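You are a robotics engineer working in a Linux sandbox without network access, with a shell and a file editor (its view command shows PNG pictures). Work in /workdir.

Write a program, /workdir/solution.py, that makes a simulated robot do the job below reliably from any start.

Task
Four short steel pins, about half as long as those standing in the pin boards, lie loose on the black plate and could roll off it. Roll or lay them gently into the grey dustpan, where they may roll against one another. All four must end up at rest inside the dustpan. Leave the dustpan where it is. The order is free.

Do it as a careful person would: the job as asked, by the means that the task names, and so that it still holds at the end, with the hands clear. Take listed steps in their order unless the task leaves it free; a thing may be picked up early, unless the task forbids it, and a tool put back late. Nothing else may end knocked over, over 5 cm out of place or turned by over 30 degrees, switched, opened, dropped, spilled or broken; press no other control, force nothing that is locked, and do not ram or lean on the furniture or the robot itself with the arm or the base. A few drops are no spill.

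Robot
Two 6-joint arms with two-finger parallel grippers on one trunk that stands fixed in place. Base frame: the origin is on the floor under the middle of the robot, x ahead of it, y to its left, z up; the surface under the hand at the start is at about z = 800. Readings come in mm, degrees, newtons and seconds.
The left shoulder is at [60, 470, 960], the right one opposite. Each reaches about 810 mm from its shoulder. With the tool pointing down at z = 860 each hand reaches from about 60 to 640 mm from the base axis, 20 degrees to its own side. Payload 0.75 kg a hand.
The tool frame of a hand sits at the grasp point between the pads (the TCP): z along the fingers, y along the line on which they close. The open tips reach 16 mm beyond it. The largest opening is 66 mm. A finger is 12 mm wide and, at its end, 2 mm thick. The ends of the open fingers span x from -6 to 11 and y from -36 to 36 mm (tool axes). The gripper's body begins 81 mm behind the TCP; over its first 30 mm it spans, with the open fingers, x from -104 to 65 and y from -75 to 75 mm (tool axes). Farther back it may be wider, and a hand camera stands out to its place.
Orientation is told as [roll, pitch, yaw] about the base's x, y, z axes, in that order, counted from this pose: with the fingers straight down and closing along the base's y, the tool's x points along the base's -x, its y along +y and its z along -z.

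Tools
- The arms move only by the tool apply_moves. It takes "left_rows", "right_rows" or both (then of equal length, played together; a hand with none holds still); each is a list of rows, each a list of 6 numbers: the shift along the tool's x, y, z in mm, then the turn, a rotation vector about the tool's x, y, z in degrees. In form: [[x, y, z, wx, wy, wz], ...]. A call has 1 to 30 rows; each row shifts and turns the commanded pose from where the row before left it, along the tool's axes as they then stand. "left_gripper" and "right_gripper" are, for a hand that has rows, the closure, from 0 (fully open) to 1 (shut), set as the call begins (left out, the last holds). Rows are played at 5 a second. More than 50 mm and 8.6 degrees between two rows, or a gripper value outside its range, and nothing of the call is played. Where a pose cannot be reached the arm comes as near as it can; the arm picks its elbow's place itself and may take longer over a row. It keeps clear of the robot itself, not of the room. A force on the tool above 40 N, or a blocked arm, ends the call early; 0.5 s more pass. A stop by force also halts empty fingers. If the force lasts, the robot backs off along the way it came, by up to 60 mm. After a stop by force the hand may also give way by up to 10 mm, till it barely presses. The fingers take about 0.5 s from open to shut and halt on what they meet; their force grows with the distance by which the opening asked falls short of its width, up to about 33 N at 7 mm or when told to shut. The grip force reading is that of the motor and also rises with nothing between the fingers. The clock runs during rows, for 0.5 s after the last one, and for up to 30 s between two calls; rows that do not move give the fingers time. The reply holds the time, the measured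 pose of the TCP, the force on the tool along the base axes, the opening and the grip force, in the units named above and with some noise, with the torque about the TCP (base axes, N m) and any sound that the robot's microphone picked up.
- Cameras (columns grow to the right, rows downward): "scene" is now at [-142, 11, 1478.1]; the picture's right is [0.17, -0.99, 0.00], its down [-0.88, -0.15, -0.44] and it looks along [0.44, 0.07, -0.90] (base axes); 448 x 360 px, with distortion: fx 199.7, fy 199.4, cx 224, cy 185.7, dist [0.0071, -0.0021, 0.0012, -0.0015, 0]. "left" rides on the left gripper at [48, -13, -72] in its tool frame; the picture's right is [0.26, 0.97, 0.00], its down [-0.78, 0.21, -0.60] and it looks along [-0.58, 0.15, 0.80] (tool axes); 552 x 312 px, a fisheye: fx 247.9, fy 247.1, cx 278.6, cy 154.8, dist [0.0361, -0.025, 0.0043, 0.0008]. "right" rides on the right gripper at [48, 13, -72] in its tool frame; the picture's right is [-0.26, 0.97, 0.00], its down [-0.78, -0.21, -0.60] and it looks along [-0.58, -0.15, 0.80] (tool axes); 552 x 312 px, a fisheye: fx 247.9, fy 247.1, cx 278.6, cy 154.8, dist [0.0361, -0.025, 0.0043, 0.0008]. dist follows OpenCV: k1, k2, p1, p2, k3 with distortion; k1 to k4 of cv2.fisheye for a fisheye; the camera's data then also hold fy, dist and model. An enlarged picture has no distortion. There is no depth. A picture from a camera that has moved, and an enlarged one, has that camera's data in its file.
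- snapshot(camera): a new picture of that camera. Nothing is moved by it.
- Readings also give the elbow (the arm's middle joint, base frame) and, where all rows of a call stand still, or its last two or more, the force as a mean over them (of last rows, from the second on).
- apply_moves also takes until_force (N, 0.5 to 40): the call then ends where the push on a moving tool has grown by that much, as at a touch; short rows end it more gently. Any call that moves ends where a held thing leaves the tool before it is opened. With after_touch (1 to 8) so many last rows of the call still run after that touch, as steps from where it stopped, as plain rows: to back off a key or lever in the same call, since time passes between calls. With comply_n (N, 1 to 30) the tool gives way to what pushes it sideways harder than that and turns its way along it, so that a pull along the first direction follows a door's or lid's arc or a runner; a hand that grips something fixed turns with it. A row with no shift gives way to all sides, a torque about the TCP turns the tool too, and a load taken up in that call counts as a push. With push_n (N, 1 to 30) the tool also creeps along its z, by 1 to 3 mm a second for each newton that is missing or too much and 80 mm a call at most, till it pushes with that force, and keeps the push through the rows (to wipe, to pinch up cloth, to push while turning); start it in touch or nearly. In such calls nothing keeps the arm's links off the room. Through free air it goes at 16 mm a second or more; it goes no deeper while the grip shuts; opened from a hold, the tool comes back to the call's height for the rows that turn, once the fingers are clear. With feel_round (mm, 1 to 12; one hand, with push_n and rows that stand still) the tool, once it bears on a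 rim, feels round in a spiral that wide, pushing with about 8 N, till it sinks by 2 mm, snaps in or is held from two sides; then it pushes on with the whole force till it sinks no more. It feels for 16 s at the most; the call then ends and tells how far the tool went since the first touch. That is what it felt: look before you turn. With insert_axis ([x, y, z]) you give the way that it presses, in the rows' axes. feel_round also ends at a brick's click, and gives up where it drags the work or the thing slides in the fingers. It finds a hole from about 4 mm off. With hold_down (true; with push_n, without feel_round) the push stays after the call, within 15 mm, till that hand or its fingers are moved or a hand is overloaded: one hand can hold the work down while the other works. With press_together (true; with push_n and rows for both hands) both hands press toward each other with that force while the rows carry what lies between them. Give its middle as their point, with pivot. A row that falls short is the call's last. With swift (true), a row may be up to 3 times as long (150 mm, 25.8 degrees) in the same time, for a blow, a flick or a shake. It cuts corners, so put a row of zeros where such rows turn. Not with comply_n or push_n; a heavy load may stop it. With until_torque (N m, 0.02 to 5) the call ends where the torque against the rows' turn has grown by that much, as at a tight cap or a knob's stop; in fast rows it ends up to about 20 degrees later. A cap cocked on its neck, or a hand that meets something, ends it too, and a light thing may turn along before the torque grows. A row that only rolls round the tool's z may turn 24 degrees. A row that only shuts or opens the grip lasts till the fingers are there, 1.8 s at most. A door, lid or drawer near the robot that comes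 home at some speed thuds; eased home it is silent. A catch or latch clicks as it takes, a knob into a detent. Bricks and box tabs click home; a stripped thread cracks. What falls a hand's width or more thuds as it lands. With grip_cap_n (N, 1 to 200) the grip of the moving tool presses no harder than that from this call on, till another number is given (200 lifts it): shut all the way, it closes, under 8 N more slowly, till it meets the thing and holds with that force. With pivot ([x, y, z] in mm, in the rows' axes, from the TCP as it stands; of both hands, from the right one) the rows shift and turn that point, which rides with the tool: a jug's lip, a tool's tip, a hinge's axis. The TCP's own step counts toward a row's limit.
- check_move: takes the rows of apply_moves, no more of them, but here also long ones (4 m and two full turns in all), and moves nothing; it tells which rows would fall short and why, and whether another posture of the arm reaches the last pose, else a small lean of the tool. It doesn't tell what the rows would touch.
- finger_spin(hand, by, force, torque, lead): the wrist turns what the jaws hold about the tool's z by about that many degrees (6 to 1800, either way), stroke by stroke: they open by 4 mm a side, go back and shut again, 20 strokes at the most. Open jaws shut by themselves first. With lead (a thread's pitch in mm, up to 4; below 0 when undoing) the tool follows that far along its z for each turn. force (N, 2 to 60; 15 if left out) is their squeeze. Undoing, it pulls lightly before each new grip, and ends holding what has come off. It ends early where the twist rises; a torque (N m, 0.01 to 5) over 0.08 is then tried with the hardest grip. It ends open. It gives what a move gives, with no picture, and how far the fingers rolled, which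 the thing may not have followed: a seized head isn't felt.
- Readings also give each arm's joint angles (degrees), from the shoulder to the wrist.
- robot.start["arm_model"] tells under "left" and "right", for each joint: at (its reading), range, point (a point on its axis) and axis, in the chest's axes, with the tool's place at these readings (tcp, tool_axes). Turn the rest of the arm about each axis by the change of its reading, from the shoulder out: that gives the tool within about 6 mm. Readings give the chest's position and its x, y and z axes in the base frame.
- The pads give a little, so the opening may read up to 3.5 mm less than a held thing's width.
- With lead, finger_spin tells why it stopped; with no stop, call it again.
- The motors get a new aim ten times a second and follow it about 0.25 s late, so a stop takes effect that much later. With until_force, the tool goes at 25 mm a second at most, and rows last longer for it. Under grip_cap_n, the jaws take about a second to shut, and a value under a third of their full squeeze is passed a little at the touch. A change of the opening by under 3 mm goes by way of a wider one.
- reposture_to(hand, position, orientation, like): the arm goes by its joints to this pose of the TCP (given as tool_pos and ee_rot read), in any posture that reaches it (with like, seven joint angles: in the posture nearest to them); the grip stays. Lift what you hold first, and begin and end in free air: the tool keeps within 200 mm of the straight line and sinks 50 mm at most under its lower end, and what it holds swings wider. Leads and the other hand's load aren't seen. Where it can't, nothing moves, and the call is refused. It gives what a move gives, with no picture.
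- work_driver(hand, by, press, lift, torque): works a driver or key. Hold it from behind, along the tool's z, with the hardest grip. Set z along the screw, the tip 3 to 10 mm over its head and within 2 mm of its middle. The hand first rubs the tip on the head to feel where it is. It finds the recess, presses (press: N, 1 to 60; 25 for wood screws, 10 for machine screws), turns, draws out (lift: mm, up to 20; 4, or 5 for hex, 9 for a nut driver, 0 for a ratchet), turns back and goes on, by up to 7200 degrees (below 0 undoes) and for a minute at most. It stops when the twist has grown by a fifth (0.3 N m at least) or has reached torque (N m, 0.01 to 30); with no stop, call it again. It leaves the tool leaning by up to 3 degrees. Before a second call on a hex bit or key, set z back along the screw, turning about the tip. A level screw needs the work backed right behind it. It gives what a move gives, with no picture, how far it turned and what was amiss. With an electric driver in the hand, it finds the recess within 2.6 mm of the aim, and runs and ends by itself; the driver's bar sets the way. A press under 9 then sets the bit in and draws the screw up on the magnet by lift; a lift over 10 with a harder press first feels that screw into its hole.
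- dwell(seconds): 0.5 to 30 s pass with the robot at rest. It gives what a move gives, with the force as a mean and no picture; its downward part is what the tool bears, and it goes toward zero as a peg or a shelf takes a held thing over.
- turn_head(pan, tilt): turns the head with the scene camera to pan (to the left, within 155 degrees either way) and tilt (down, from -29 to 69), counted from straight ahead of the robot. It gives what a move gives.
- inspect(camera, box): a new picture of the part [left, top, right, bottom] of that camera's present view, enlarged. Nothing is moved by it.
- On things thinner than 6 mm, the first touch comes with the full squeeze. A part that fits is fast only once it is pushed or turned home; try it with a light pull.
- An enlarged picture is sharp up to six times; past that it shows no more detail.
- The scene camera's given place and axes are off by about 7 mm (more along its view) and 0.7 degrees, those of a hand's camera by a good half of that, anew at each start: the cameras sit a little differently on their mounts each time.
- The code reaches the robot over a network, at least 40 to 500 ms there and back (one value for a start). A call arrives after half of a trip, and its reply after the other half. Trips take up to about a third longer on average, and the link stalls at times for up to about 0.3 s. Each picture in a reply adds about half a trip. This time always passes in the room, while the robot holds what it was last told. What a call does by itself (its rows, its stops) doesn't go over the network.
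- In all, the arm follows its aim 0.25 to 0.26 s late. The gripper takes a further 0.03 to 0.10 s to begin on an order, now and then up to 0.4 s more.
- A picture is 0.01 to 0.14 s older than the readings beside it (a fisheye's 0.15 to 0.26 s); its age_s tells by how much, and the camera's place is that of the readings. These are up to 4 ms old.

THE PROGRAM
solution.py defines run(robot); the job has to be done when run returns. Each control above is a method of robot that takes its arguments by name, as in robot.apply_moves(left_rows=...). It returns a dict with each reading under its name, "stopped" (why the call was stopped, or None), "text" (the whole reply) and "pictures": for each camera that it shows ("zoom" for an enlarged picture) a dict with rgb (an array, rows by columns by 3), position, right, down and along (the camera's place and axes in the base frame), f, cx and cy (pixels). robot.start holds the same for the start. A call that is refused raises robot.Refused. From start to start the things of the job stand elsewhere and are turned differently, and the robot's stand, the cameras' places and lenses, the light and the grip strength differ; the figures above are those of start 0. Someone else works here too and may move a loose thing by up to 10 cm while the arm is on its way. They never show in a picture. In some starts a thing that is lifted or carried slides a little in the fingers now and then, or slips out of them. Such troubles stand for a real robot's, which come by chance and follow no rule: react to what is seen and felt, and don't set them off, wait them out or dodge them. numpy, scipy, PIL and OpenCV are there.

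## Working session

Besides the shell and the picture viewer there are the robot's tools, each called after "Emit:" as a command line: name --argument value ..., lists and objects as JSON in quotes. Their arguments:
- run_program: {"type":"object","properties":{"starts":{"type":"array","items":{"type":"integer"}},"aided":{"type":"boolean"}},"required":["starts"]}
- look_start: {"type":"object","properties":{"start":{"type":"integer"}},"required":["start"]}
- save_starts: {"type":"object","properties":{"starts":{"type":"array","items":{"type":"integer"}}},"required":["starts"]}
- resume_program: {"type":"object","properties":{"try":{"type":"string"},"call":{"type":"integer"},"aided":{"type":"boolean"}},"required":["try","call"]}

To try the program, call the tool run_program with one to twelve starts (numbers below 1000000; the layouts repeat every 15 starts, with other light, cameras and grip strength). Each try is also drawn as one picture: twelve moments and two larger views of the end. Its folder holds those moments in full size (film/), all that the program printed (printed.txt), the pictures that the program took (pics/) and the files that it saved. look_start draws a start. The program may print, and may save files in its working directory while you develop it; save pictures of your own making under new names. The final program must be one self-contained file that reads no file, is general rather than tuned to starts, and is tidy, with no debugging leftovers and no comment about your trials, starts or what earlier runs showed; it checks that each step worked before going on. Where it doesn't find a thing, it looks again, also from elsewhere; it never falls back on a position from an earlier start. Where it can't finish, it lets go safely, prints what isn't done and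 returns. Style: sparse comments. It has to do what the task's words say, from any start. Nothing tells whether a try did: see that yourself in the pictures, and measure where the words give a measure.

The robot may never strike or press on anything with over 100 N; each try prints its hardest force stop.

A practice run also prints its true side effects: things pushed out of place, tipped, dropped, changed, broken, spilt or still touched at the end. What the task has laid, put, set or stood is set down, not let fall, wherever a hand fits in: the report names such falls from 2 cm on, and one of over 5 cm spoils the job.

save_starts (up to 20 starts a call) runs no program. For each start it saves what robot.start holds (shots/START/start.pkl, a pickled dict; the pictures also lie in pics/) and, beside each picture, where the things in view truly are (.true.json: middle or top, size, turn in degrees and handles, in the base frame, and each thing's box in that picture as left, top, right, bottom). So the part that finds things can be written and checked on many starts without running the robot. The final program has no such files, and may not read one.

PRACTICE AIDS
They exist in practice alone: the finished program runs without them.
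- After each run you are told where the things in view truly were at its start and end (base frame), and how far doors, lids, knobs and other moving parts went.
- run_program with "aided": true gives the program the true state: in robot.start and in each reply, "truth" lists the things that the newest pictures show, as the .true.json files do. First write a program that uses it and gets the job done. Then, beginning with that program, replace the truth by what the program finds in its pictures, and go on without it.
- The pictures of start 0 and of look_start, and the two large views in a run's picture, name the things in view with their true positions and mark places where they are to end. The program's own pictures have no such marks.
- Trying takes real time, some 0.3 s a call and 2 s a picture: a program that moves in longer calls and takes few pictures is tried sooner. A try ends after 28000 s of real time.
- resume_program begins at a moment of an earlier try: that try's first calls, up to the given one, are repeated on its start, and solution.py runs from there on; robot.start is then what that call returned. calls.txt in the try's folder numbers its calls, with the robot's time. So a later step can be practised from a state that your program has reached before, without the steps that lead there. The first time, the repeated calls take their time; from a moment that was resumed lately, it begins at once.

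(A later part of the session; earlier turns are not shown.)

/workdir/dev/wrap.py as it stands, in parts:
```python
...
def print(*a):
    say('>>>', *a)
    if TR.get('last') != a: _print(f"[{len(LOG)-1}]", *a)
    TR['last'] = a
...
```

Emit:
run_program --starts '[210,211,212,213,214,215]'

```text
start 210: the program ran to its end; ended at 372 s after 236 calls; force stops 0; side effects: none; picture: runs/025_start210/film.png
truly, at the start (base frame, mm): short locating pin middle [306.0, 250.0, 811.0], turned -90.0 degrees; dustpan top [473.0, -88.0, 805.0], turned -5.0 degrees; short locating pin middle [306.0, -250.0, 811.0], turned -90.0 degrees; short locating pin middle [306.0, 330.0, 811.0], turned -90.0 degrees; short locating pin middle [306.0, -330.0, 811.0], turned -90.0 degrees; dustpan middle [435.0, -85.0, 832.0], turned -5.0 degrees; locating pin middle [693.0, -197.0, 1010.0], turned -90.0 degrees
truly, at the end (base frame, mm): short locating pin middle [463.0, -85.0, 815.0], turned 168.0 degrees; dustpan top [473.0, -88.0, 805.0], turned -5.0 degrees; short locating pin middle [420.0, -97.0, 814.0], turned 175.0 degrees; short locating pin middle [525.0, -92.0, 815.0], turned -5.0 degrees; short locating pin middle [488.0, -90.0, 815.0], turned -11.0 degrees; marker pen middle [550.0, -420.0, 809.0], turned -90.0 degrees
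truly, parts that move: long blank flange turns from -100 (shut) to 100 (open) degrees: 0 at the start, 0 to 0 on the way, 0 at the end; long blank flange turns from -100 (shut) to 100 (open) degrees: -0 at the start, -0 to -0 on the way, -0 at the end; long blank flange turns from -100 (shut) to 100 (open) degrees: 0 at the start, 0 to 0 on the way, 0 at the end
Setback: stopped in row 9 (right hand): the held thing left the tool; the commanded pose is now the measured one.
Setback: stopped in row 1 (right hand): the held thing left the tool; the commanded pose is now the measured one.
All four pins lie in the dustpan.

start 211: the program ran to its end; ended at 254 s after 159 calls; force stops 0; side effects: none; picture: runs/025_start211/film.png
truly, at the start (base frame, mm): short locating pin middle [356.0, 300.0, 811.0], turned -90.0 degrees; dustpan top [420.0, -5.0, 805.0], turned 167.0 degrees; short locating pin middle [355.0, -200.0, 811.0], turned -90.0 degrees; short locating pin middle [356.0, 380.0, 811.0], turned -90.0 degrees; short locating pin middle [355.0, -280.0, 811.0], turned -90.0 degrees; dustpan middle [457.0, -13.0, 832.0], turned 167.0 degrees
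truly, at the end (base frame, mm): short locating pin middle [442.0, -12.0, 815.0], turned -14.0 degrees; dustpan top [421.0, -5.0, 805.0], turned 167.0 degrees; short locating pin middle [489.0, -15.0, 814.0], turned 166.0 degrees; short locating pin middle [387.0, 3.0, 815.0], turned 168.0 degrees; short locating pin middle [466.0, -13.0, 814.0], turned -14.0 degrees
Setback: the pin is no longer where it was.
All four pins lie in the dustpan.

start 212: the program ran to its end; ended at 412 s after 244 calls; force stops 0; side effects: none; picture: runs/025_start212/film.png
truly, at the start (base frame, mm): short locating pin middle [356.0, 200.0, 811.0], turned -90.0 degrees; dustpan top [551.0, -114.0, 805.0], turned 1.0 degrees; short locating pin middle [355.0, -300.0, 811.0], turned -90.0 degrees; short locating pin middle [356.0, 280.0, 811.0], turned -90.0 degrees; short locating pin middle [355.0, -380.0, 811.0], turned -90.0 degrees; dustpan middle [513.0, -115.0, 832.0], turned 1.0 degrees; locating pin middle [743.0, -247.0, 1010.0], turned -90.0 degrees
truly, at the end (base frame, mm): short locating pin middle [563.0, -120.0, 815.0], turned -4.0 degrees; dustpan top [551.0, -114.0, 805.0], turned 1.0 degrees; short locating pin middle [606.0, -136.0, 815.0], turned 1.0 degrees; short locating pin middle [537.0, -133.0, 814.0], turned -2.0 degrees
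truly, parts that move: long blank flange turns from -100 (shut) to 100 (open) degrees: 0 at the start, 0 to 0 on the way, 0 at the end; long blank flange turns from -100 (shut) to 100 (open) degrees: -0 at the start, -0 to -0 on the way, -0 at the end
All four pins lie in the dustpan.

start 213: the program ran to its end; ended at 356 s after 213 calls; force stops 0; side effects: none; picture: runs/025_start213/film.png
truly, at the start (base frame, mm): short locating pin middle [406.0, 250.0, 811.0], turned -90.0 degrees; dustpan top [575.0, -26.0, 805.0], turned -82.0 degrees; short locating pin middle [405.0, -250.0, 811.0], turned -90.0 degrees; short locating pin middle [406.0, 330.0, 811.0], turned -90.0 degrees; short locating pin middle [405.0, -330.0, 811.0], turned -90.0 degrees; dustpan middle [570.0, 11.0, 832.0], turned -82.0 degrees
truly, at the end (base frame, mm): short locating pin middle [590.0, -79.0, 815.0], turned -80.0 degrees; dustpan top [576.0, -28.0, 805.0], turned -82.0 degrees; short locating pin middle [551.0, 35.0, 814.0], turned -79.0 degrees; short locating pin middle [567.0, -30.0, 815.0], turned -80.0 degrees; short locating pin middle [557.0, 10.0, 814.0], turned -78.0 degrees
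Setback: the pin is no longer where it was.
All four pins lie in the dustpan.

start 214: the program ran to its end; ended at 296 s after 164 calls; force stops 0; side effects: none; picture: runs/025_start214/film.png
truly, at the start (base frame, mm): short locating pin middle [306.0, 300.0, 811.0], turned -90.0 degrees; dustpan top [365.0, 140.0, 805.0], turned 179.0 degrees; short locating pin middle [306.0, -200.0, 811.0], turned -90.0 degrees; short locating pin middle [306.0, 380.0, 811.0], turned -90.0 degrees; short locating pin middle [306.0, -280.0, 811.0], turned -90.0 degrees; dustpan middle [403.0, 139.0, 832.0], turned 179.0 degrees; locating pin middle [693.0, -147.0, 1010.0], turned -90.0 degrees
truly, at the end (base frame, mm): short locating pin middle [383.0, 132.0, 814.0], turned 179.0 degrees; dustpan top [365.0, 140.0, 805.0], turned 179.0 degrees; short locating pin middle [434.0, 129.0, 814.0], turned -1.0 degrees; short locating pin middle [324.0, 135.0, 815.0], turned 179.0 degrees; short locating pin middle [355.0, 128.0, 815.0], turned -2.0 degrees; dustpan middle [403.0, 140.0, 832.0], turned 179.0 degrees; marker pen middle [550.0, -370.0, 809.0], turned -90.0 degrees
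Setback: stopped in row 7 (left hand): the held thing left the tool; the commanded pose is now the measured one.
All four pins lie in the dustpan.

start 215: the program ran to its end; ended at 337 s after 210 calls; force stops 0; side effects: none; picture: runs/025_start215/film.png
truly, at the start (base frame, mm): short locating pin middle [406.0, 300.0, 811.0], turned -90.0 degrees; dustpan top [469.0, 3.0, 805.0], turned -144.0 degrees; short locating pin middle [406.0, -200.0, 811.0], turned -90.0 degrees; short locating pin middle [406.0, 380.0, 811.0], turned -90.0 degrees; short locating pin middle [406.0, -280.0, 811.0], turned -90.0 degrees; dustpan middle [500.0, 25.0, 832.0], turned -144.0 degrees
truly, at the end (base frame, mm): short locating pin middle [521.0, 47.0, 814.0], turned 35.0 degrees; dustpan top [469.0, 3.0, 805.0], turned -144.0 degrees; short locating pin middle [459.0, 0.0, 815.0], turned 36.0 degrees; short locating pin middle [474.0, 20.0, 814.0], turned -143.0 degrees; short locating pin middle [434.0, -21.0, 815.0], turned 36.0 degrees
Setback: stopped in row 2 (left hand): the held thing left the tool; the commanded pose is now the measured one.
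Setback: stopped in row 10 (left hand): the held thing left the tool; the commanded pose is now the measured one.
Setback: stopped in row 7 (left hand): the held thing left the tool; the commanded pose is now the measured one.
All four pins lie in the dustpan.
```

```bash
cd /workdir; md5sum solution.py; ls runs | tail -8; ls runs/025_start212 runs/025_start212/film
```

```text
594a6841419497d36a0658c4c2221025  solution.py
024_start182
024_start188
025_start210
025_start211
025_start212
025_start213
025_start214
025_start215
runs/025_start212:
calls.txt
film
film.png
pics
printed.txt
solution.py

runs/025_start212/film:
00_0s.png
01_21s.png
02_44s.png
03_71s.png
04_97s.png
05_120s.png
06_158s.png
07_186s.png
08_239s.png
09_299s.png
10_350s.png
11_412s.png
```

View /workdir/runs/025_start212/film.png

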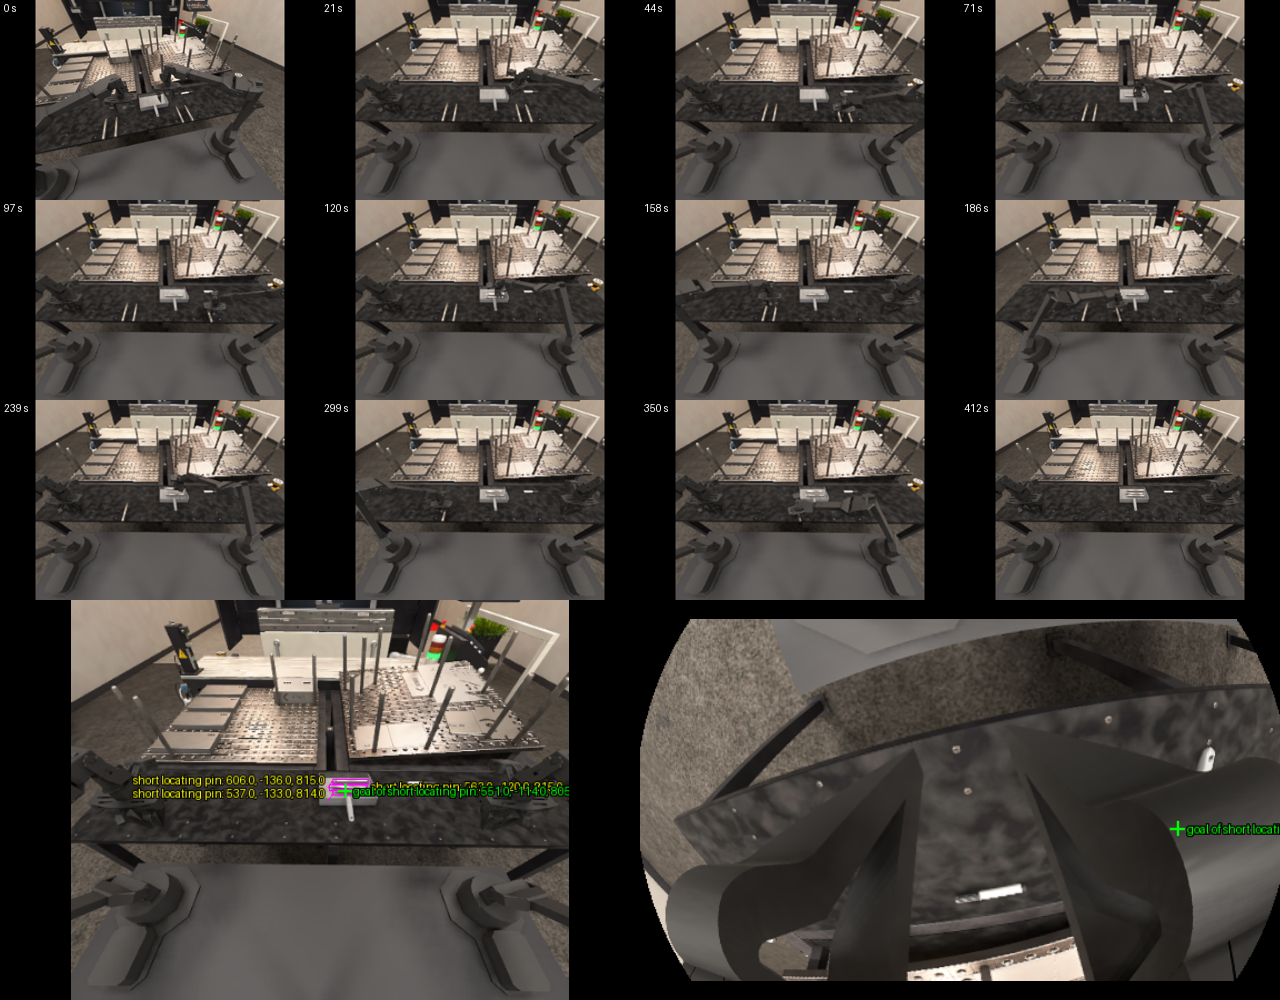

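```bash
cd /workdir; ls runs/025_start212/pics | tail -12; tail -12 runs/025_start212/calls.txt | cut -c1-150
```

```text
237_right.json
237_right.png
247_right.json
247_right.png
275_zoom.json
275_zoom.png
276_zoom.json
276_zoom.png
277_zoom.json
277_zoom.png
280_right.json
280_right.png
233 390.1 s apply_moves
234 391.8 s apply_moves
235 393.5 s apply_moves
236 395.3 s apply_moves
237 399.6 s apply_moves
238 399.8 s inspect
239 400.0 s inspect
240 400.2 s inspect
241 406.2 s apply_moves
242 407.5 s apply_moves
243 407.6 s snapshot
244 411.8 s apply_moves
```

```bash
cd /workdir; python3 -c "
import cv2,numpy as np
a=cv2.imread('runs/025_start212/pics/280_right.png');b=cv2.imread('runs/025_start212/pics/277_zoom.png')
a=cv2.resize(a,None,fx=1.5,fy=1.5,interpolation=cv2.INTER_CUBIC);b=cv2.resize(b,(int(b.shape[1]*a.shape[0]/b.shape[0]),a.shape[0]))
cv2.imwrite('dev/m1.png',np.hstack([a,b]))"
```

```text
(no output)
```

View /workdir/dev/m1.png

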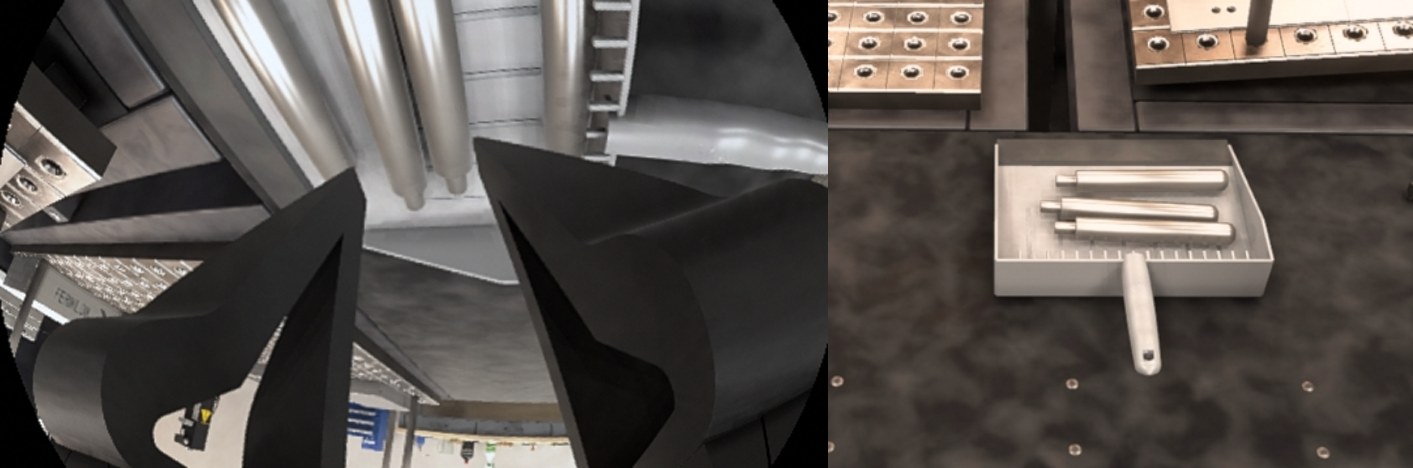

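Emit:
run_program --starts '[216,217,218,219,220,221,222,223,224]'

```text
start 216: the program ran to its end; ended at 273 s after 150 calls; force stops 0; side effects: none; picture: runs/026_start216/film.png
truly, at the start (base frame, mm): short locating pin middle [406.0, 300.0, 811.0], turned -90.0 degrees; dustpan top [480.0, 86.0, 805.0], turned 162.0 degrees; short locating pin middle [406.0, -200.0, 811.0], turned -90.0 degrees; short locating pin middle [406.0, 380.0, 811.0], turned -90.0 degrees; short locating pin middle [406.0, -280.0, 811.0], turned -90.0 degrees; dustpan middle [516.0, 74.0, 832.0], turned 162.0 degrees
truly, at the end (base frame, mm): short locating pin middle [498.0, 78.0, 815.0], turned 162.0 degrees; dustpan top [480.0, 86.0, 805.0], turned 162.0 degrees; short locating pin middle [543.0, 57.0, 814.0], turned -18.0 degrees; short locating pin middle [435.0, 98.0, 815.0], turned 162.0 degrees; short locating pin middle [471.0, 79.0, 815.0], turned -21.0 degrees
All four pins lie in the dustpan.

start 217: the program ran to its end; ended at 323 s after 216 calls; force stops 0; side effects: none; picture: runs/026_start217/film.png
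truly, at the start (base frame, mm): short locating pin middle [356.0, 250.0, 811.0], turned -90.0 degrees; dustpan top [556.0, 57.0, 805.0], turned 87.0 degrees; short locating pin middle [356.0, -250.0, 811.0], turned -90.0 degrees; short locating pin middle [356.0, 330.0, 811.0], turned -90.0 degrees; short locating pin middle [356.0, -330.0, 811.0], turned -90.0 degrees; dustpan middle [554.0, 19.0, 832.0], turned 87.0 degrees; locating pin middle [743.0, -197.0, 1010.0], turned -90.0 degrees
truly, at the end (base frame, mm): short locating pin middle [542.0, -10.0, 814.0], turned 87.0 degrees; dustpan top [556.0, 58.0, 805.0], turned 87.0 degrees; short locating pin middle [555.0, 53.0, 815.0], turned -94.0 degrees; short locating pin middle [543.0, 28.0, 814.0], turned 86.0 degrees; short locating pin middle [555.0, 86.0, 815.0], turned -93.0 degrees
Setback: the pin is no longer where it was.
All four pins lie in the dustpan.

start 218: the program ran to its end; ended at 418 s after 257 calls; force stops 0; side effects: none; picture: runs/026_start218/film.png
truly, at the start (base frame, mm): short locating pin middle [356.0, 250.0, 811.0], turned -90.0 degrees; dustpan top [536.0, 17.0, 805.0], turned -27.0 degrees; short locating pin middle [355.0, -250.0, 811.0], turned -90.0 degrees; short locating pin middle [356.0, 330.0, 811.0], turned -90.0 degrees; short locating pin middle [355.0, -330.0, 811.0], turned -90.0 degrees; dustpan middle [503.0, 34.0, 832.0], turned -27.0 degrees; locating pin middle [743.0, -197.0, 1010.0], turned -90.0 degrees
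truly, at the end (base frame, mm): short locating pin middle [507.0, 41.0, 814.0], turned -32.0 degrees; dustpan top [536.0, 17.0, 805.0], turned -27.0 degrees; short locating pin middle [524.0, 16.0, 814.0], turned 153.0 degrees; short locating pin middle [577.0, -22.0, 815.0], turned 153.0 degrees; short locating pin middle [543.0, 2.0, 815.0], turned -26.0 degrees
truly, parts that move: long blank flange turns from -100 (shut) to 100 (open) degrees: 0 at the start, 0 to 0 on the way, 0 at the end; long blank flange turns from -100 (shut) to 100 (open) degrees: -0 at the start, -0 to -0 on the way, -0 at the end
Setback: the pin is no longer where it was.
Setback: stopped in row 1 (left hand): the held thing left the tool; the commanded pose is now the measured one.
All four pins lie in the dustpan.

start 219: the program ran to its end; ended at 228 s after 145 calls; force stops 0; side effects: none; picture: runs/026_start219/film.png
truly, at the start (base frame, mm): short locating pin middle [356.0, 250.0, 811.0], turned -90.0 degrees; dustpan top [458.0, 66.0, 805.0], turned 171.0 degrees; short locating pin middle [356.0, -250.0, 811.0], turned -90.0 degrees; short locating pin middle [356.0, 330.0, 811.0], turned -90.0 degrees; short locating pin middle [356.0, -330.0, 811.0], turned -90.0 degrees; dustpan middle [495.0, 60.0, 832.0], turned 171.0 degrees
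truly, at the end (base frame, mm): short locating pin middle [443.0, 65.0, 815.0], turned 169.0 degrees; dustpan top [454.0, 66.0, 805.0], turned 171.0 degrees; short locating pin middle [519.0, 37.0, 814.0], turned 170.0 degrees; short locating pin middle [406.0, 74.0, 815.0], turned 171.0 degrees; short locating pin middle [467.0, 46.0, 815.0], turned 169.0 degrees
All four pins lie in the dustpan.

start 220: the program ran to its end; ended at 209 s after 146 calls; force stops 0; side effects: none; picture: runs/026_start220/film.png
truly, at the start (base frame, mm): short locating pin middle [406.0, 250.0, 811.0], turned -90.0 degrees; dustpan top [533.0, -38.0, 805.0], turned -105.0 degrees; short locating pin middle [405.0, -250.0, 811.0], turned -90.0 degrees; short locating pin middle [406.0, 330.0, 811.0], turned -90.0 degrees; short locating pin middle [405.0, -330.0, 811.0], turned -90.0 degrees; dustpan middle [543.0, -1.0, 832.0], turned -105.0 degrees
truly, at the end (base frame, mm): short locating pin middle [539.0, 32.0, 814.0], turned -105.0 degrees; dustpan top [533.0, -38.0, 805.0], turned -105.0 degrees; short locating pin middle [520.0, -92.0, 815.0], turned -105.0 degrees; short locating pin middle [532.0, 12.0, 814.0], turned -105.0 degrees; short locating pin middle [535.0, -42.0, 815.0], turned -105.0 degrees
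All four pins lie in the dustpan.

start 221: the program ran to its end; ended at 246 s after 162 calls; force stops 0; side effects: none; picture: runs/026_start221/film.png
truly, at the start (base frame, mm): short locating pin middle [406.0, 250.0, 811.0], turned -90.0 degrees; dustpan top [555.0, 3.0, 805.0], turned -95.0 degrees; short locating pin middle [405.0, -250.0, 811.0], turned -90.0 degrees; short locating pin middle [406.0, 330.0, 811.0], turned -90.0 degrees; short locating pin middle [405.0, -330.0, 811.0], turned -90.0 degrees; dustpan middle [558.0, 41.0, 832.0], turned -95.0 degrees
truly, at the end (base frame, mm): short locating pin middle [548.0, 49.0, 814.0], turned 85.0 degrees; dustpan top [555.0, 3.0, 805.0], turned -95.0 degrees; short locating pin middle [548.0, -13.0, 815.0], turned -95.0 degrees; short locating pin middle [545.0, 13.0, 815.0], turned 86.0 degrees; short locating pin middle [549.0, -39.0, 815.0], turned -95.0 degrees
All four pins lie in the dustpan.

start 222: the program ran to its end; ended at 356 s after 198 calls; force stops 0; side effects: none; picture: runs/026_start222/film.png
truly, at the start (base frame, mm): short locating pin middle [356.0, 200.0, 811.0], turned -90.0 degrees; dustpan top [458.0, -45.0, 805.0], turned 22.0 degrees; short locating pin middle [355.0, -300.0, 811.0], turned -90.0 degrees; short locating pin middle [356.0, 280.0, 811.0], turned -90.0 degrees; short locating pin middle [355.0, -380.0, 811.0], turned -90.0 degrees; dustpan middle [423.0, -59.0, 832.0], turned 22.0 degrees
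truly, at the end (base frame, mm): short locating pin middle [460.0, -29.0, 815.0], turned -155.0 degrees; dustpan top [458.0, -45.0, 805.0], turned 22.0 degrees; short locating pin middle [419.0, -55.0, 814.0], turned -158.0 degrees; short locating pin middle [501.0, -8.0, 815.0], turned -158.0 degrees; short locating pin middle [442.0, -42.0, 814.0], turned 25.0 degrees
truly, parts that move: long blank flange turns from -100 (shut) to 100 (open) degrees: 0 at the start, 0 to 0 on the way, 0 at the end; long blank flange turns from -100 (shut) to 100 (open) degrees: -0 at the start, -0 to -0 on the way, -0 at the end
Setback: stopped in row 12 (left hand): the held thing left the tool; the commanded pose is now the measured one.
Setback: stopped in row 17 (left hand): the held thing left the tool; the commanded pose is now the measured one.
All four pins lie in the dustpan.

start 223: the program ran to its end; ended at 372 s after 231 calls; force stops 0; side effects: none; picture: runs/026_start223/film.png
truly, at the start (base frame, mm): short locating pin middle [306.0, 200.0, 811.0], turned -90.0 degrees; dustpan top [346.0, -108.0, 805.0], turned 169.0 degrees; short locating pin middle [306.0, -300.0, 811.0], turned -90.0 degrees; short locating pin middle [306.0, 280.0, 811.0], turned -90.0 degrees; short locating pin middle [306.0, -380.0, 811.0], turned -90.0 degrees; dustpan middle [383.0, -115.0, 832.0], turned 169.0 degrees; locating pin middle [693.0, -247.0, 1010.0], turned -90.0 degrees; marker pen middle [550.0, -470.0, 809.0], turned -90.0 degrees; locating pin middle [695.0, -500.0, 1029.0], turned -90.0 degrees
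truly, at the end (base frame, mm): short locating pin middle [330.0, -114.0, 815.0], turned 170.0 degrees; dustpan top [346.0, -108.0, 805.0], turned 169.0 degrees; short locating pin middle [414.0, -115.0, 814.0], turned 169.0 degrees; short locating pin middle [294.0, -103.0, 815.0], turned 170.0 degrees; short locating pin middle [360.0, -108.0, 815.0], turned -11.0 degrees; dustpan middle [383.0, -115.0, 832.0], turned 169.0 degrees; marker pen middle [550.0, -470.0, 809.0], turned -90.0 degrees
truly, parts that move: long blank flange turns from -100 (shut) to 100 (open) degrees: 0 at the start, 0 to 0 on the way, 0 at the end; long blank flange turns from -100 (shut) to 100 (open) degrees: -0 at the start, -0 to -0 on the way, -0 at the end
Setback: stopped in row 1 (right hand): the held thing left the tool; the commanded pose is now the measured one.
Setback: the pin is no longer where it was.
Setback: stopped in row 15 (left hand): the held thing left the tool; the commanded pose is now the measured one.
Setback: stopped in row 9 (left hand): the held thing left the tool; the commanded pose is now the measured one.
Setback: stopped in row 8 (left hand): the held thing left the tool; the commanded pose is now the measured one.
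All four pins lie in the dustpan.

start 224: the program ran to its end; ended at 339 s after 202 calls; force stops 0; side effects: none; picture: runs/026_start224/film.png
truly, at the start (base frame, mm): short locating pin middle [356.0, 250.0, 811.0], turned -90.0 degrees; dustpan top [507.0, 10.0, 805.0], turned -6.0 degrees; short locating pin middle [355.0, -250.0, 811.0], turned -90.0 degrees; short locating pin middle [356.0, 330.0, 811.0], turned -90.0 degrees; short locating pin middle [355.0, -330.0, 811.0], turned -90.0 degrees; dustpan middle [469.0, 14.0, 832.0], turned -6.0 degrees
truly, at the end (base frame, mm): short locating pin middle [473.0, 23.0, 814.0], turned 174.0 degrees; dustpan top [506.0, 10.0, 805.0], turned -6.0 degrees; short locating pin middle [524.0, 9.0, 815.0], turned 169.0 degrees; short locating pin middle [504.0, 24.0, 815.0], turned 168.0 degrees; short locating pin middle [573.0, -7.0, 815.0], turned -6.0 degrees
truly, parts that move: long blank flange turns from -100 (shut) to 100 (open) degrees: 0 at the start, 0 to 0 on the way, 0 at the end; long blank flange turns from -100 (shut) to 100 (open) degrees: -0 at the start, -0 to -0 on the way, -0 at the end
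Setback: a pin is not in sight.
All four pins lie in the dustpan.
```

```bash
cd /workdir; cat > dev/z1.py <<'E'
import numpy as np
E_={210:((473,-88,-5),(473,-88),[(463,-85,168),(420,-97,175),(525,-92,-5),(488,-90,-11)]),
211:((421,-5,167),(420,-5),[(442,-12,-14),(489,-15,166),(387,3,168),(466,-13,-14)]),
212:((551,-114,1),(551,-114),[(563,-120,-4),(606,-136,1),(537,-133,-2)]),
213:((576,-28,-82),(575,-26),[(590,-79,-80),(551,35,-79),(567,-30,-80),(557,10,-78)]),
214:((365,140,179),(365,140),[(383,132,179),(434,129,-1),(324,135,179),(355,128,-2)]),
215:((469,3,-144),(469,3),[(521,47,35),(459,0,36),(474,20,-143),(434,-21,36)]),
216:((480,86,162),(480,86),[(498,78,162),(543,57,-18),(435,98,162),(471,79,-21)]),
217:((556,58,87),(556,57),[(542,-10,87),(555,53,-94),(543,28,86),(555,86,-93)]),
218:((536,17,-27),(536,17),[(507,41,-32),(524,16,153),(577,-22,153),(543,2,-26)]),
219:((454,66,171),(458,66),[(443,65,169),(519,37,170),(406,74,171),(467,46,169)]),
220:((533,-38,-105),(533,-38),[(539,32,-105),(520,-92,-105),(532,12,-105),(535,-42,-105)]),
221:((555,3,-95),(555,3),[(548,49,85),(548,-13,-95),(545,13,86),(549,-39,-95)]),
222:((458,-45,22),(458,-45),[(460,-29,-155),(419,-55,-158),(501,-8,-158),(442,-42,25)]),
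223:((346,-108,169),(346,-108),[(330,-114,170),(414,-115,169),(294,-103,170),(360,-108,-11)]),
224:((506,10,-6),(507,10),[(473,23,174),(524,9,169),(504,24,168),(573,-7,-6)])}
for s,(p,p0,P) in E_.items():
    c,n=np.cos(np.radians(p[2])),np.sin(np.radians(p[2]))
    L=sorted((round((x-p[0])*c+(y-p[1])*n),round(-(x-p[0])*n+(y-p[1])*c)) for x,y,_ in P)
    print(s,L,'pan moved',round(np.hypot(p[0]-p0[0],p[1]-p0[1]),1))
E
python3 dev/z1.py; ls runs/026_start224/pics/*.png | tail -22 | xargs -n1 basename | tr '\n' ' '; tail -45 runs/026_start224/calls.txt | awk '{printf "%s:%s ",$1,$4}'
```

```text
210 [(-52, -14), (-10, 2), (15, -1), (52, 1)] pan moved 0.0
211 [(-69, -6), (-46, -2), (-22, 2), (35, 0)] pan moved 1.0
212 [(-14, -19), (12, -6), (55, -23)] pan moved 0.0
213 [(-66, -16), (-40, -14), (1, -9), (52, 7)] pan moved 2.2
214 [(-69, 10), (-18, 8), (10, 12), (41, 6)] pan moved 0.0
215 [(-68, -5), (-14, -11), (10, -3), (42, -1)] pan moved 0.0
216 [(-69, 8), (-20, 2), (6, 9), (47, 2)] pan moved 0.0
217 [(-69, 10), (-31, 11), (-5, 1), (28, 2)] pan moved 1.0
218 [(-37, 8), (-10, -6), (13, -10), (54, -16)] pan moved 0.0
219 [(-69, 18), (-16, 18), (11, 3), (49, 0)] pan moved 4.0
220 [(-69, -12), (-48, -14), (3, 3), (56, 1)] pan moved 0.0
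221 [(-45, -11), (-9, -11), (17, -6), (42, -2)] pan moved 0.0
222 [(-40, 5), (-14, 9), (8, 14), (54, 18)] pan moved 0.0
223 [(-68, -6), (-14, -3), (15, 9), (52, 5)] pan moved 0.0
224 [(-34, 9), (-3, 14), (18, 1), (68, -10)] pan moved 1.0
155_zoom.png 157_right.png 159_right.png 168_right.png 193_zoom.png 194_zoom.png 195_zoom.png 199_left.png 204_right.png 208_left.png 210_left.png 212_left.png 214_left.png 218_right.png 220_right.png 222_right.png 224_right.png 228_scene.png 229_zoom.png 230_zoom.png 231_zoom.png 235_left.png 158:apply_moves 159:apply_moves 160:apply_moves 161:apply_moves 162:apply_moves 163:inspect 164:inspect 165:inspect 166:apply_moves 167:apply_moves 168:snapshot 169:apply_moves 170:apply_moves 171:apply_moves 172:apply_moves 173:snapshot 174:apply_moves 175:apply_moves 176:snapshot 177:apply_moves 178:snapshot 179:apply_moves 180:snapshot 181:apply_moves 182:snapshot 183:apply_moves 184:apply_moves 185:snapshot 186:apply_moves 187:snapshot 188:apply_moves 189:snapshot 190:apply_moves 191:snapshot 192:apply_moves 193:turn_head 194:snapshot 195:inspect 196:inspect 197:inspect 198:apply_moves 199:apply_moves 200:apply_moves 201:snapshot 202:apply_moves 
```

```bash
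cd /workdir; python3 -c "
import cv2,numpy as np
d='runs/026_start224/pics/'
def r(n,h=360):
    a=cv2.imread(d+n+'.png');return cv2.resize(a,(int(a.shape[1]*h/a.shape[0]),h),interpolation=cv2.INTER_CUBIC)
top=np.hstack([r('195_zoom'),r('199_left')]);bot=np.hstack([r('231_zoom'),r('235_left')])
mid=np.hstack([r('195_zoom')*0,r('204_right')])
w=min(top.shape[1],bot.shape[1]);cv2.imwrite('dev/m1.png',np.vstack([top[:,:w],mid[:,:w],bot[:,:w]]))"
```

```text
(no output)
```

View /workdir/dev/m1.png

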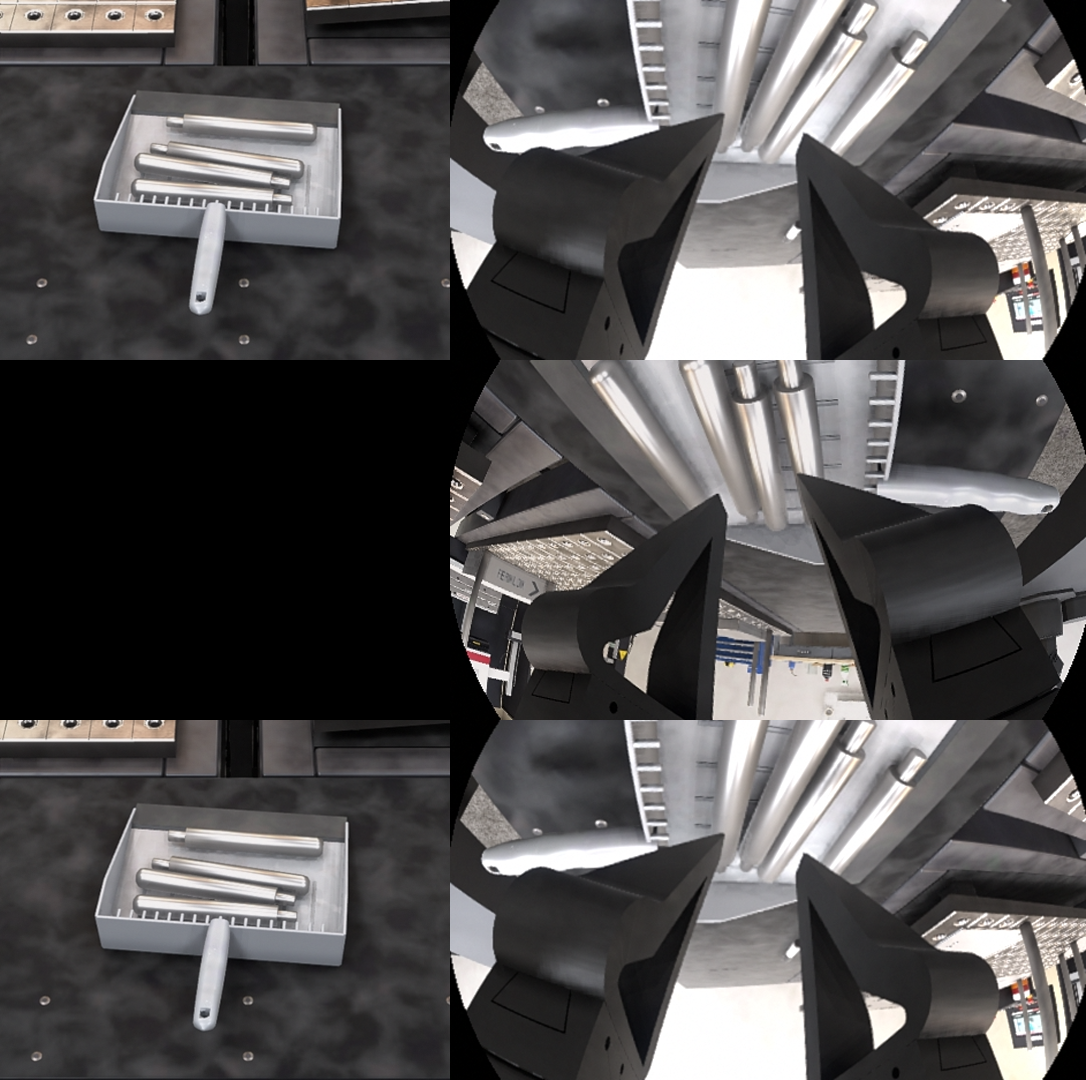

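Emit:
run_program --starts '[3000,3001,3002,3003,3004,3005,3006,3007,3008,3009,3010,3011]'

```text
start 3000: the program ran to its end; ended at 350 s after 203 calls; force stops 0; side effects: none; picture: runs/027_start3000/film.png
truly, at the start (base frame, mm): short locating pin middle [306.0, 250.0, 811.0], turned -90.0 degrees; dustpan top [473.0, -88.0, 805.0], turned -5.0 degrees; short locating pin middle [305.0, -250.0, 811.0], turned -90.0 degrees; short locating pin middle [306.0, 330.0, 811.0], turned -90.0 degrees; short locating pin middle [305.0, -330.0, 811.0], turned -90.0 degrees; dustpan middle [435.0, -85.0, 832.0], turned -5.0 degrees; locating pin middle [693.0, -197.0, 1010.0], turned -90.0 degrees; marker pen middle [550.0, -420.0, 809.0], turned -90.0 degrees; locating pin middle [694.0, -450.0, 1029.0], turned -90.0 degrees
truly, at the end (base frame, mm): short locating pin middle [429.0, -70.0, 814.0], turned 172.0 degrees; dustpan top [472.0, -88.0, 805.0], turned -5.0 degrees; short locating pin middle [405.0, -83.0, 814.0], turned 173.0 degrees; short locating pin middle [518.0, -89.0, 815.0], turned -5.0 degrees; short locating pin middle [451.0, -86.0, 814.0], turned 174.0 degrees; marker pen middle [550.0, -420.0, 809.0], turned -90.0 degrees
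truly, parts that move: long blank flange turns from -100 (shut) to 100 (open) degrees: 0 at the start, 0 to 0 on the way, 0 at the end; long blank flange turns from -100 (shut) to 100 (open) degrees: -0 at the start, -0 to -0 on the way, -0 at the end
Setback: the pin is no longer where it was.
All four pins lie in the dustpan.

start 3001: the program ran to its end; ended at 228 s after 149 calls; force stops 0; side effects: none; picture: runs/027_start3001/film.png
truly, at the start (base frame, mm): short locating pin middle [356.0, 300.0, 811.0], turned -90.0 degrees; dustpan top [420.0, -5.0, 805.0], turned 167.0 degrees; short locating pin middle [356.0, -200.0, 811.0], turned -90.0 degrees; short locating pin middle [356.0, 380.0, 811.0], turned -90.0 degrees; short locating pin middle [356.0, -280.0, 811.0], turned -90.0 degrees; dustpan middle [457.0, -13.0, 832.0], turned 167.0 degrees
truly, at the end (base frame, mm): short locating pin middle [429.0, -13.0, 815.0], turned 166.0 degrees; dustpan top [421.0, -5.0, 805.0], turned 167.0 degrees; short locating pin middle [482.0, -13.0, 814.0], turned -9.0 degrees; short locating pin middle [393.0, 1.0, 815.0], turned 167.0 degrees; short locating pin middle [453.0, -16.0, 814.0], turned -15.0 degrees
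All four pins lie in the dustpan.

start 3002: the program ran to its end; ended at 336 s after 223 calls; force stops 0; side effects: none; picture: runs/027_start3002/film.png
truly, at the start (base frame, mm): short locating pin middle [356.0, 200.0, 811.0], turned -90.0 degrees; dustpan top [551.0, -114.0, 805.0], turned 1.0 degrees; short locating pin middle [356.0, -300.0, 811.0], turned -90.0 degrees; short locating pin middle [356.0, 280.0, 811.0], turned -90.0 degrees; short locating pin middle [356.0, -380.0, 811.0], turned -90.0 degrees; dustpan middle [513.0, -115.0, 832.0], turned 1.0 degrees; locating pin middle [743.0, -247.0, 1010.0], turned -90.0 degrees; marker pen middle [600.0, -470.0, 809.0], turned -90.0 degrees
truly, at the end (base frame, mm): short locating pin middle [547.0, -117.0, 815.0], turned 180.0 degrees; dustpan top [551.0, -114.0, 805.0], turned 1.0 degrees; short locating pin middle [494.0, -116.0, 814.0], turned 176.0 degrees; short locating pin middle [605.0, -132.0, 815.0], turned 1.0 degrees; short locating pin middle [523.0, -130.0, 815.0], turned 179.0 degrees
truly, parts that move: long blank flange turns from -100 (shut) to 100 (open) degrees: 0 at the start, 0 to 0 on the way, 0 at the end; long blank flange turns from -100 (shut) to 100 (open) degrees: -0 at the start, -0 to -0 on the way, -0 at the end; long blank flange turns from -100 (shut) to 100 (open) degrees: -0 at the start, -0 to -0 on the way, -0 at the end
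All four pins lie in the dustpan.

start 3003: the program ran to its end; ended at 397 s after 249 calls; force stops 0; side effects: none; picture: runs/027_start3003/film.png
truly, at the start (base frame, mm): short locating pin middle [406.0, 250.0, 811.0], turned -90.0 degrees; dustpan top [575.0, -26.0, 805.0], turned -82.0 degrees; short locating pin middle [405.0, -250.0, 811.0], turned -90.0 degrees; short locating pin middle [406.0, 330.0, 811.0], turned -90.0 degrees; short locating pin middle [405.0, -330.0, 811.0], turned -90.0 degrees; dustpan middle [570.0, 11.0, 832.0], turned -82.0 degrees
truly, at the end (base frame, mm): short locating pin middle [587.0, -75.0, 815.0], turned -78.0 degrees; dustpan top [576.0, -29.0, 805.0], turned -81.0 degrees; short locating pin middle [553.0, 35.0, 814.0], turned -80.0 degrees; short locating pin middle [563.0, -39.0, 815.0], turned -81.0 degrees; short locating pin middle [555.0, 13.0, 814.0], turned -80.0 degrees
Setback: stopped in row 12 (left hand): the held thing left the tool; the commanded pose is now the measured one.
Setback: stopped in row 8 (right hand): the held thing left the tool; the commanded pose is now the measured one.
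All four pins lie in the dustpan.

start 3004: the program ran to its end; ended at 261 s after 173 calls; force stops 0; side effects: none; picture: runs/027_start3004/film.png
truly, at the start (base frame, mm): short locating pin middle [306.0, 300.0, 811.0], turned -90.0 degrees; dustpan top [365.0, 140.0, 805.0], turned 179.0 degrees; short locating pin middle [305.0, -200.0, 811.0], turned -90.0 degrees; short locating pin middle [306.0, 380.0, 811.0], turned -90.0 degrees; short locating pin middle [305.0, -280.0, 811.0], turned -90.0 degrees; dustpan middle [403.0, 139.0, 832.0], turned 179.0 degrees; locating pin middle [693.0, -147.0, 1010.0], turned -90.0 degrees
truly, at the end (base frame, mm): short locating pin middle [388.0, 135.0, 815.0], turned 179.0 degrees; dustpan top [365.0, 140.0, 805.0], turned 179.0 degrees; short locating pin middle [433.0, 134.0, 814.0], turned -1.0 degrees; short locating pin middle [312.0, 137.0, 815.0], turned 179.0 degrees; short locating pin middle [348.0, 126.0, 815.0], turned 170.0 degrees; dustpan middle [403.0, 139.0, 832.0], turned 179.0 degrees; marker pen middle [550.0, -370.0, 809.0], turned -90.0 degrees
Setback: the pin is no longer where it was.
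Setback: stopped in row 8 (right hand): the held thing left the tool; the commanded pose is now the measured one.
All four pins lie in the dustpan.

start 3005: the program ran to its end; ended at 232 s after 147 calls; force stops 0; side effects: none; picture: runs/027_start3005/film.png
truly, at the start (base frame, mm): short locating pin middle [406.0, 300.0, 811.0], turned -90.0 degrees; dustpan top [469.0, 3.0, 805.0], turned -144.0 degrees; short locating pin middle [405.0, -200.0, 811.0], turned -90.0 degrees; short locating pin middle [406.0, 380.0, 811.0], turned -90.0 degrees; short locating pin middle [405.0, -280.0, 811.0], turned -90.0 degrees; dustpan middle [500.0, 25.0, 832.0], turned -144.0 degrees
truly, at the end (base frame, mm): short locating pin middle [518.0, 52.0, 814.0], turned 36.0 degrees; dustpan top [470.0, 2.0, 805.0], turned -144.0 degrees; short locating pin middle [464.0, 0.0, 815.0], turned 36.0 degrees; short locating pin middle [476.0, 21.0, 815.0], turned -144.0 degrees; short locating pin middle [434.0, -23.0, 815.0], turned 36.0 degrees
All four pins lie in the dustpan.

start 3006: the program ran to its end; ended at 285 s after 172 calls; force stops 0; side effects: none; picture: runs/027_start3006/film.png
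truly, at the start (base frame, mm): short locating pin middle [406.0, 300.0, 811.0], turned -90.0 degrees; dustpan top [480.0, 86.0, 805.0], turned 162.0 degrees; short locating pin middle [405.0, -200.0, 811.0], turned -90.0 degrees; short locating pin middle [406.0, 380.0, 811.0], turned -90.0 degrees; short locating pin middle [405.0, -280.0, 811.0], turned -90.0 degrees; dustpan middle [516.0, 74.0, 832.0], turned 162.0 degrees
truly, at the end (base frame, mm): short locating pin middle [495.0, 78.0, 814.0], turned 163.0 degrees; dustpan top [480.0, 86.0, 805.0], turned 162.0 degrees; short locating pin middle [544.0, 63.0, 814.0], turned -17.0 degrees; short locating pin middle [435.0, 96.0, 815.0], turned 162.0 degrees; short locating pin middle [473.0, 85.0, 815.0], turned 162.0 degrees
Setback: stopped in row 11 (right hand): the held thing left the tool; the commanded pose is now the measured one.
All four pins lie in the dustpan.

start 3007: the program ran to its end; ended at 350 s after 219 calls; force stops 0; side effects: none; picture: runs/027_start3007/film.png
truly, at the start (base frame, mm): short locating pin middle [356.0, 250.0, 811.0], turned -90.0 degrees; dustpan top [556.0, 57.0, 805.0], turned 87.0 degrees; short locating pin middle [355.0, -250.0, 811.0], turned -90.0 degrees; short locating pin middle [356.0, 330.0, 811.0], turned -90.0 degrees; short locating pin middle [355.0, -330.0, 811.0], turned -90.0 degrees; dustpan middle [554.0, 19.0, 832.0], turned 87.0 degrees; locating pin middle [743.0, -197.0, 1010.0], turned -90.0 degrees
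truly, at the end (base frame, mm): short locating pin middle [541.0, -7.0, 814.0], turned 86.0 degrees; dustpan top [556.0, 60.0, 805.0], turned 86.0 degrees; short locating pin middle [555.0, 67.0, 815.0], turned -94.0 degrees; short locating pin middle [539.0, 44.0, 815.0], turned -94.0 degrees; short locating pin middle [558.0, 108.0, 815.0], turned -94.0 degrees
Setback: the pin is no longer where it was.
All four pins lie in the dustpan.

start 3008: the program ran to its end; ended at 345 s after 199 calls; force stops 0; side effects: none; picture: runs/027_start3008/film.png
truly, at the start (base frame, mm): short locating pin middle [356.0, 250.0, 811.0], turned -90.0 degrees; dustpan top [536.0, 17.0, 805.0], turned -27.0 degrees; short locating pin middle [355.0, -250.0, 811.0], turned -90.0 degrees; short locating pin middle [356.0, 330.0, 811.0], turned -90.0 degrees; short locating pin middle [355.0, -330.0, 811.0], turned -90.0 degrees; dustpan middle [503.0, 34.0, 832.0], turned -27.0 degrees; locating pin middle [743.0, -197.0, 1010.0], turned -90.0 degrees
truly, at the end (base frame, mm): short locating pin middle [526.0, 25.0, 815.0], turned 149.0 degrees; dustpan top [534.0, 18.0, 805.0], turned -27.0 degrees; short locating pin middle [492.0, 31.0, 814.0], turned -28.0 degrees; short locating pin middle [581.0, -22.0, 815.0], turned 152.0 degrees; short locating pin middle [540.0, 5.0, 815.0], turned 149.0 degrees
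truly, parts that move: long blank flange turns from -100 (shut) to 100 (open) degrees: 0 at the start, 0 to 0 on the way, 0 at the end; long blank flange turns from -100 (shut) to 100 (open) degrees: -0 at the start, -0 to -0 on the way, -0 at the end; long blank flange turns from -100 (shut) to 100 (open) degrees: -0 at the start, -0 to -0 on the way, -0 at the end
Setback: the pin is no longer where it was.
All four pins lie in the dustpan.

start 3009: the program ran to its end; ended at 253 s after 157 calls; force stops 0; side effects: none; picture: runs/027_start3009/film.png
truly, at the start (base frame, mm): short locating pin middle [356.0, 250.0, 811.0], turned -90.0 degrees; dustpan top [458.0, 66.0, 805.0], turned 171.0 degrees; short locating pin middle [355.0, -250.0, 811.0], turned -90.0 degrees; short locating pin middle [356.0, 330.0, 811.0], turned -90.0 degrees; short locating pin middle [355.0, -330.0, 811.0], turned -90.0 degrees; dustpan middle [495.0, 60.0, 832.0], turned 171.0 degrees; locating pin middle [743.0, -197.0, 1010.0], turned -90.0 degrees
truly, at the end (base frame, mm): short locating pin middle [439.0, 65.0, 815.0], turned 168.0 degrees; dustpan top [457.0, 66.0, 805.0], turned 171.0 degrees; short locating pin middle [482.0, 51.0, 815.0], turned -10.0 degrees; short locating pin middle [406.0, 72.0, 815.0], turned 171.0 degrees; short locating pin middle [459.0, 54.0, 815.0], turned 168.0 degrees
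Setback: the pin is no longer where it was.
All four pins lie in the dustpan.

start 3010: the program ran to its end; ended at 241 s after 153 calls; force stops 0; side effects: none; picture: runs/027_start3010/film.png
truly, at the start (base frame, mm): short locating pin middle [406.0, 250.0, 811.0], turned -90.0 degrees; dustpan top [533.0, -38.0, 805.0], turned -105.0 degrees; short locating pin middle [406.0, -250.0, 811.0], turned -90.0 degrees; short locating pin middle [406.0, 330.0, 811.0], turned -90.0 degrees; short locating pin middle [406.0, -330.0, 811.0], turned -90.0 degrees; dustpan middle [543.0, -1.0, 832.0], turned -105.0 degrees
truly, at the end (base frame, mm): short locating pin middle [538.0, 9.0, 814.0], turned 74.0 degrees; dustpan top [533.0, -38.0, 805.0], turned -105.0 degrees; short locating pin middle [539.0, -19.0, 815.0], turned -104.0 degrees; short locating pin middle [523.0, -46.0, 815.0], turned 76.0 degrees; short locating pin middle [521.0, -86.0, 815.0], turned -105.0 degrees
Setback: the pin is no longer where it was.
All four pins lie in the dustpan.

start 3011: the program ran to its end; ended at 301 s after 184 calls; force stops 0; side effects: none; picture: runs/027_start3011/film.png
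truly, at the start (base frame, mm): short locating pin middle [406.0, 250.0, 811.0], turned -90.0 degrees; dustpan top [555.0, 3.0, 805.0], turned -95.0 degrees; short locating pin middle [405.0, -250.0, 811.0], turned -90.0 degrees; short locating pin middle [406.0, 330.0, 811.0], turned -90.0 degrees; short locating pin middle [405.0, -330.0, 811.0], turned -90.0 degrees; dustpan middle [558.0, 41.0, 832.0], turned -95.0 degrees
truly, at the end (base frame, mm): short locating pin middle [550.0, 38.0, 814.0], turned 85.0 degrees; dustpan top [555.0, 3.0, 805.0], turned -95.0 degrees; short locating pin middle [547.0, -10.0, 815.0], turned 86.0 degrees; short locating pin middle [546.0, 14.0, 815.0], turned 86.0 degrees; short locating pin middle [545.0, -48.0, 815.0], turned -95.0 degrees
Setback: stopped in row 1 (right hand): the held thing left the tool; the commanded pose is now the measured one.
All four pins lie in the dustpan.
```

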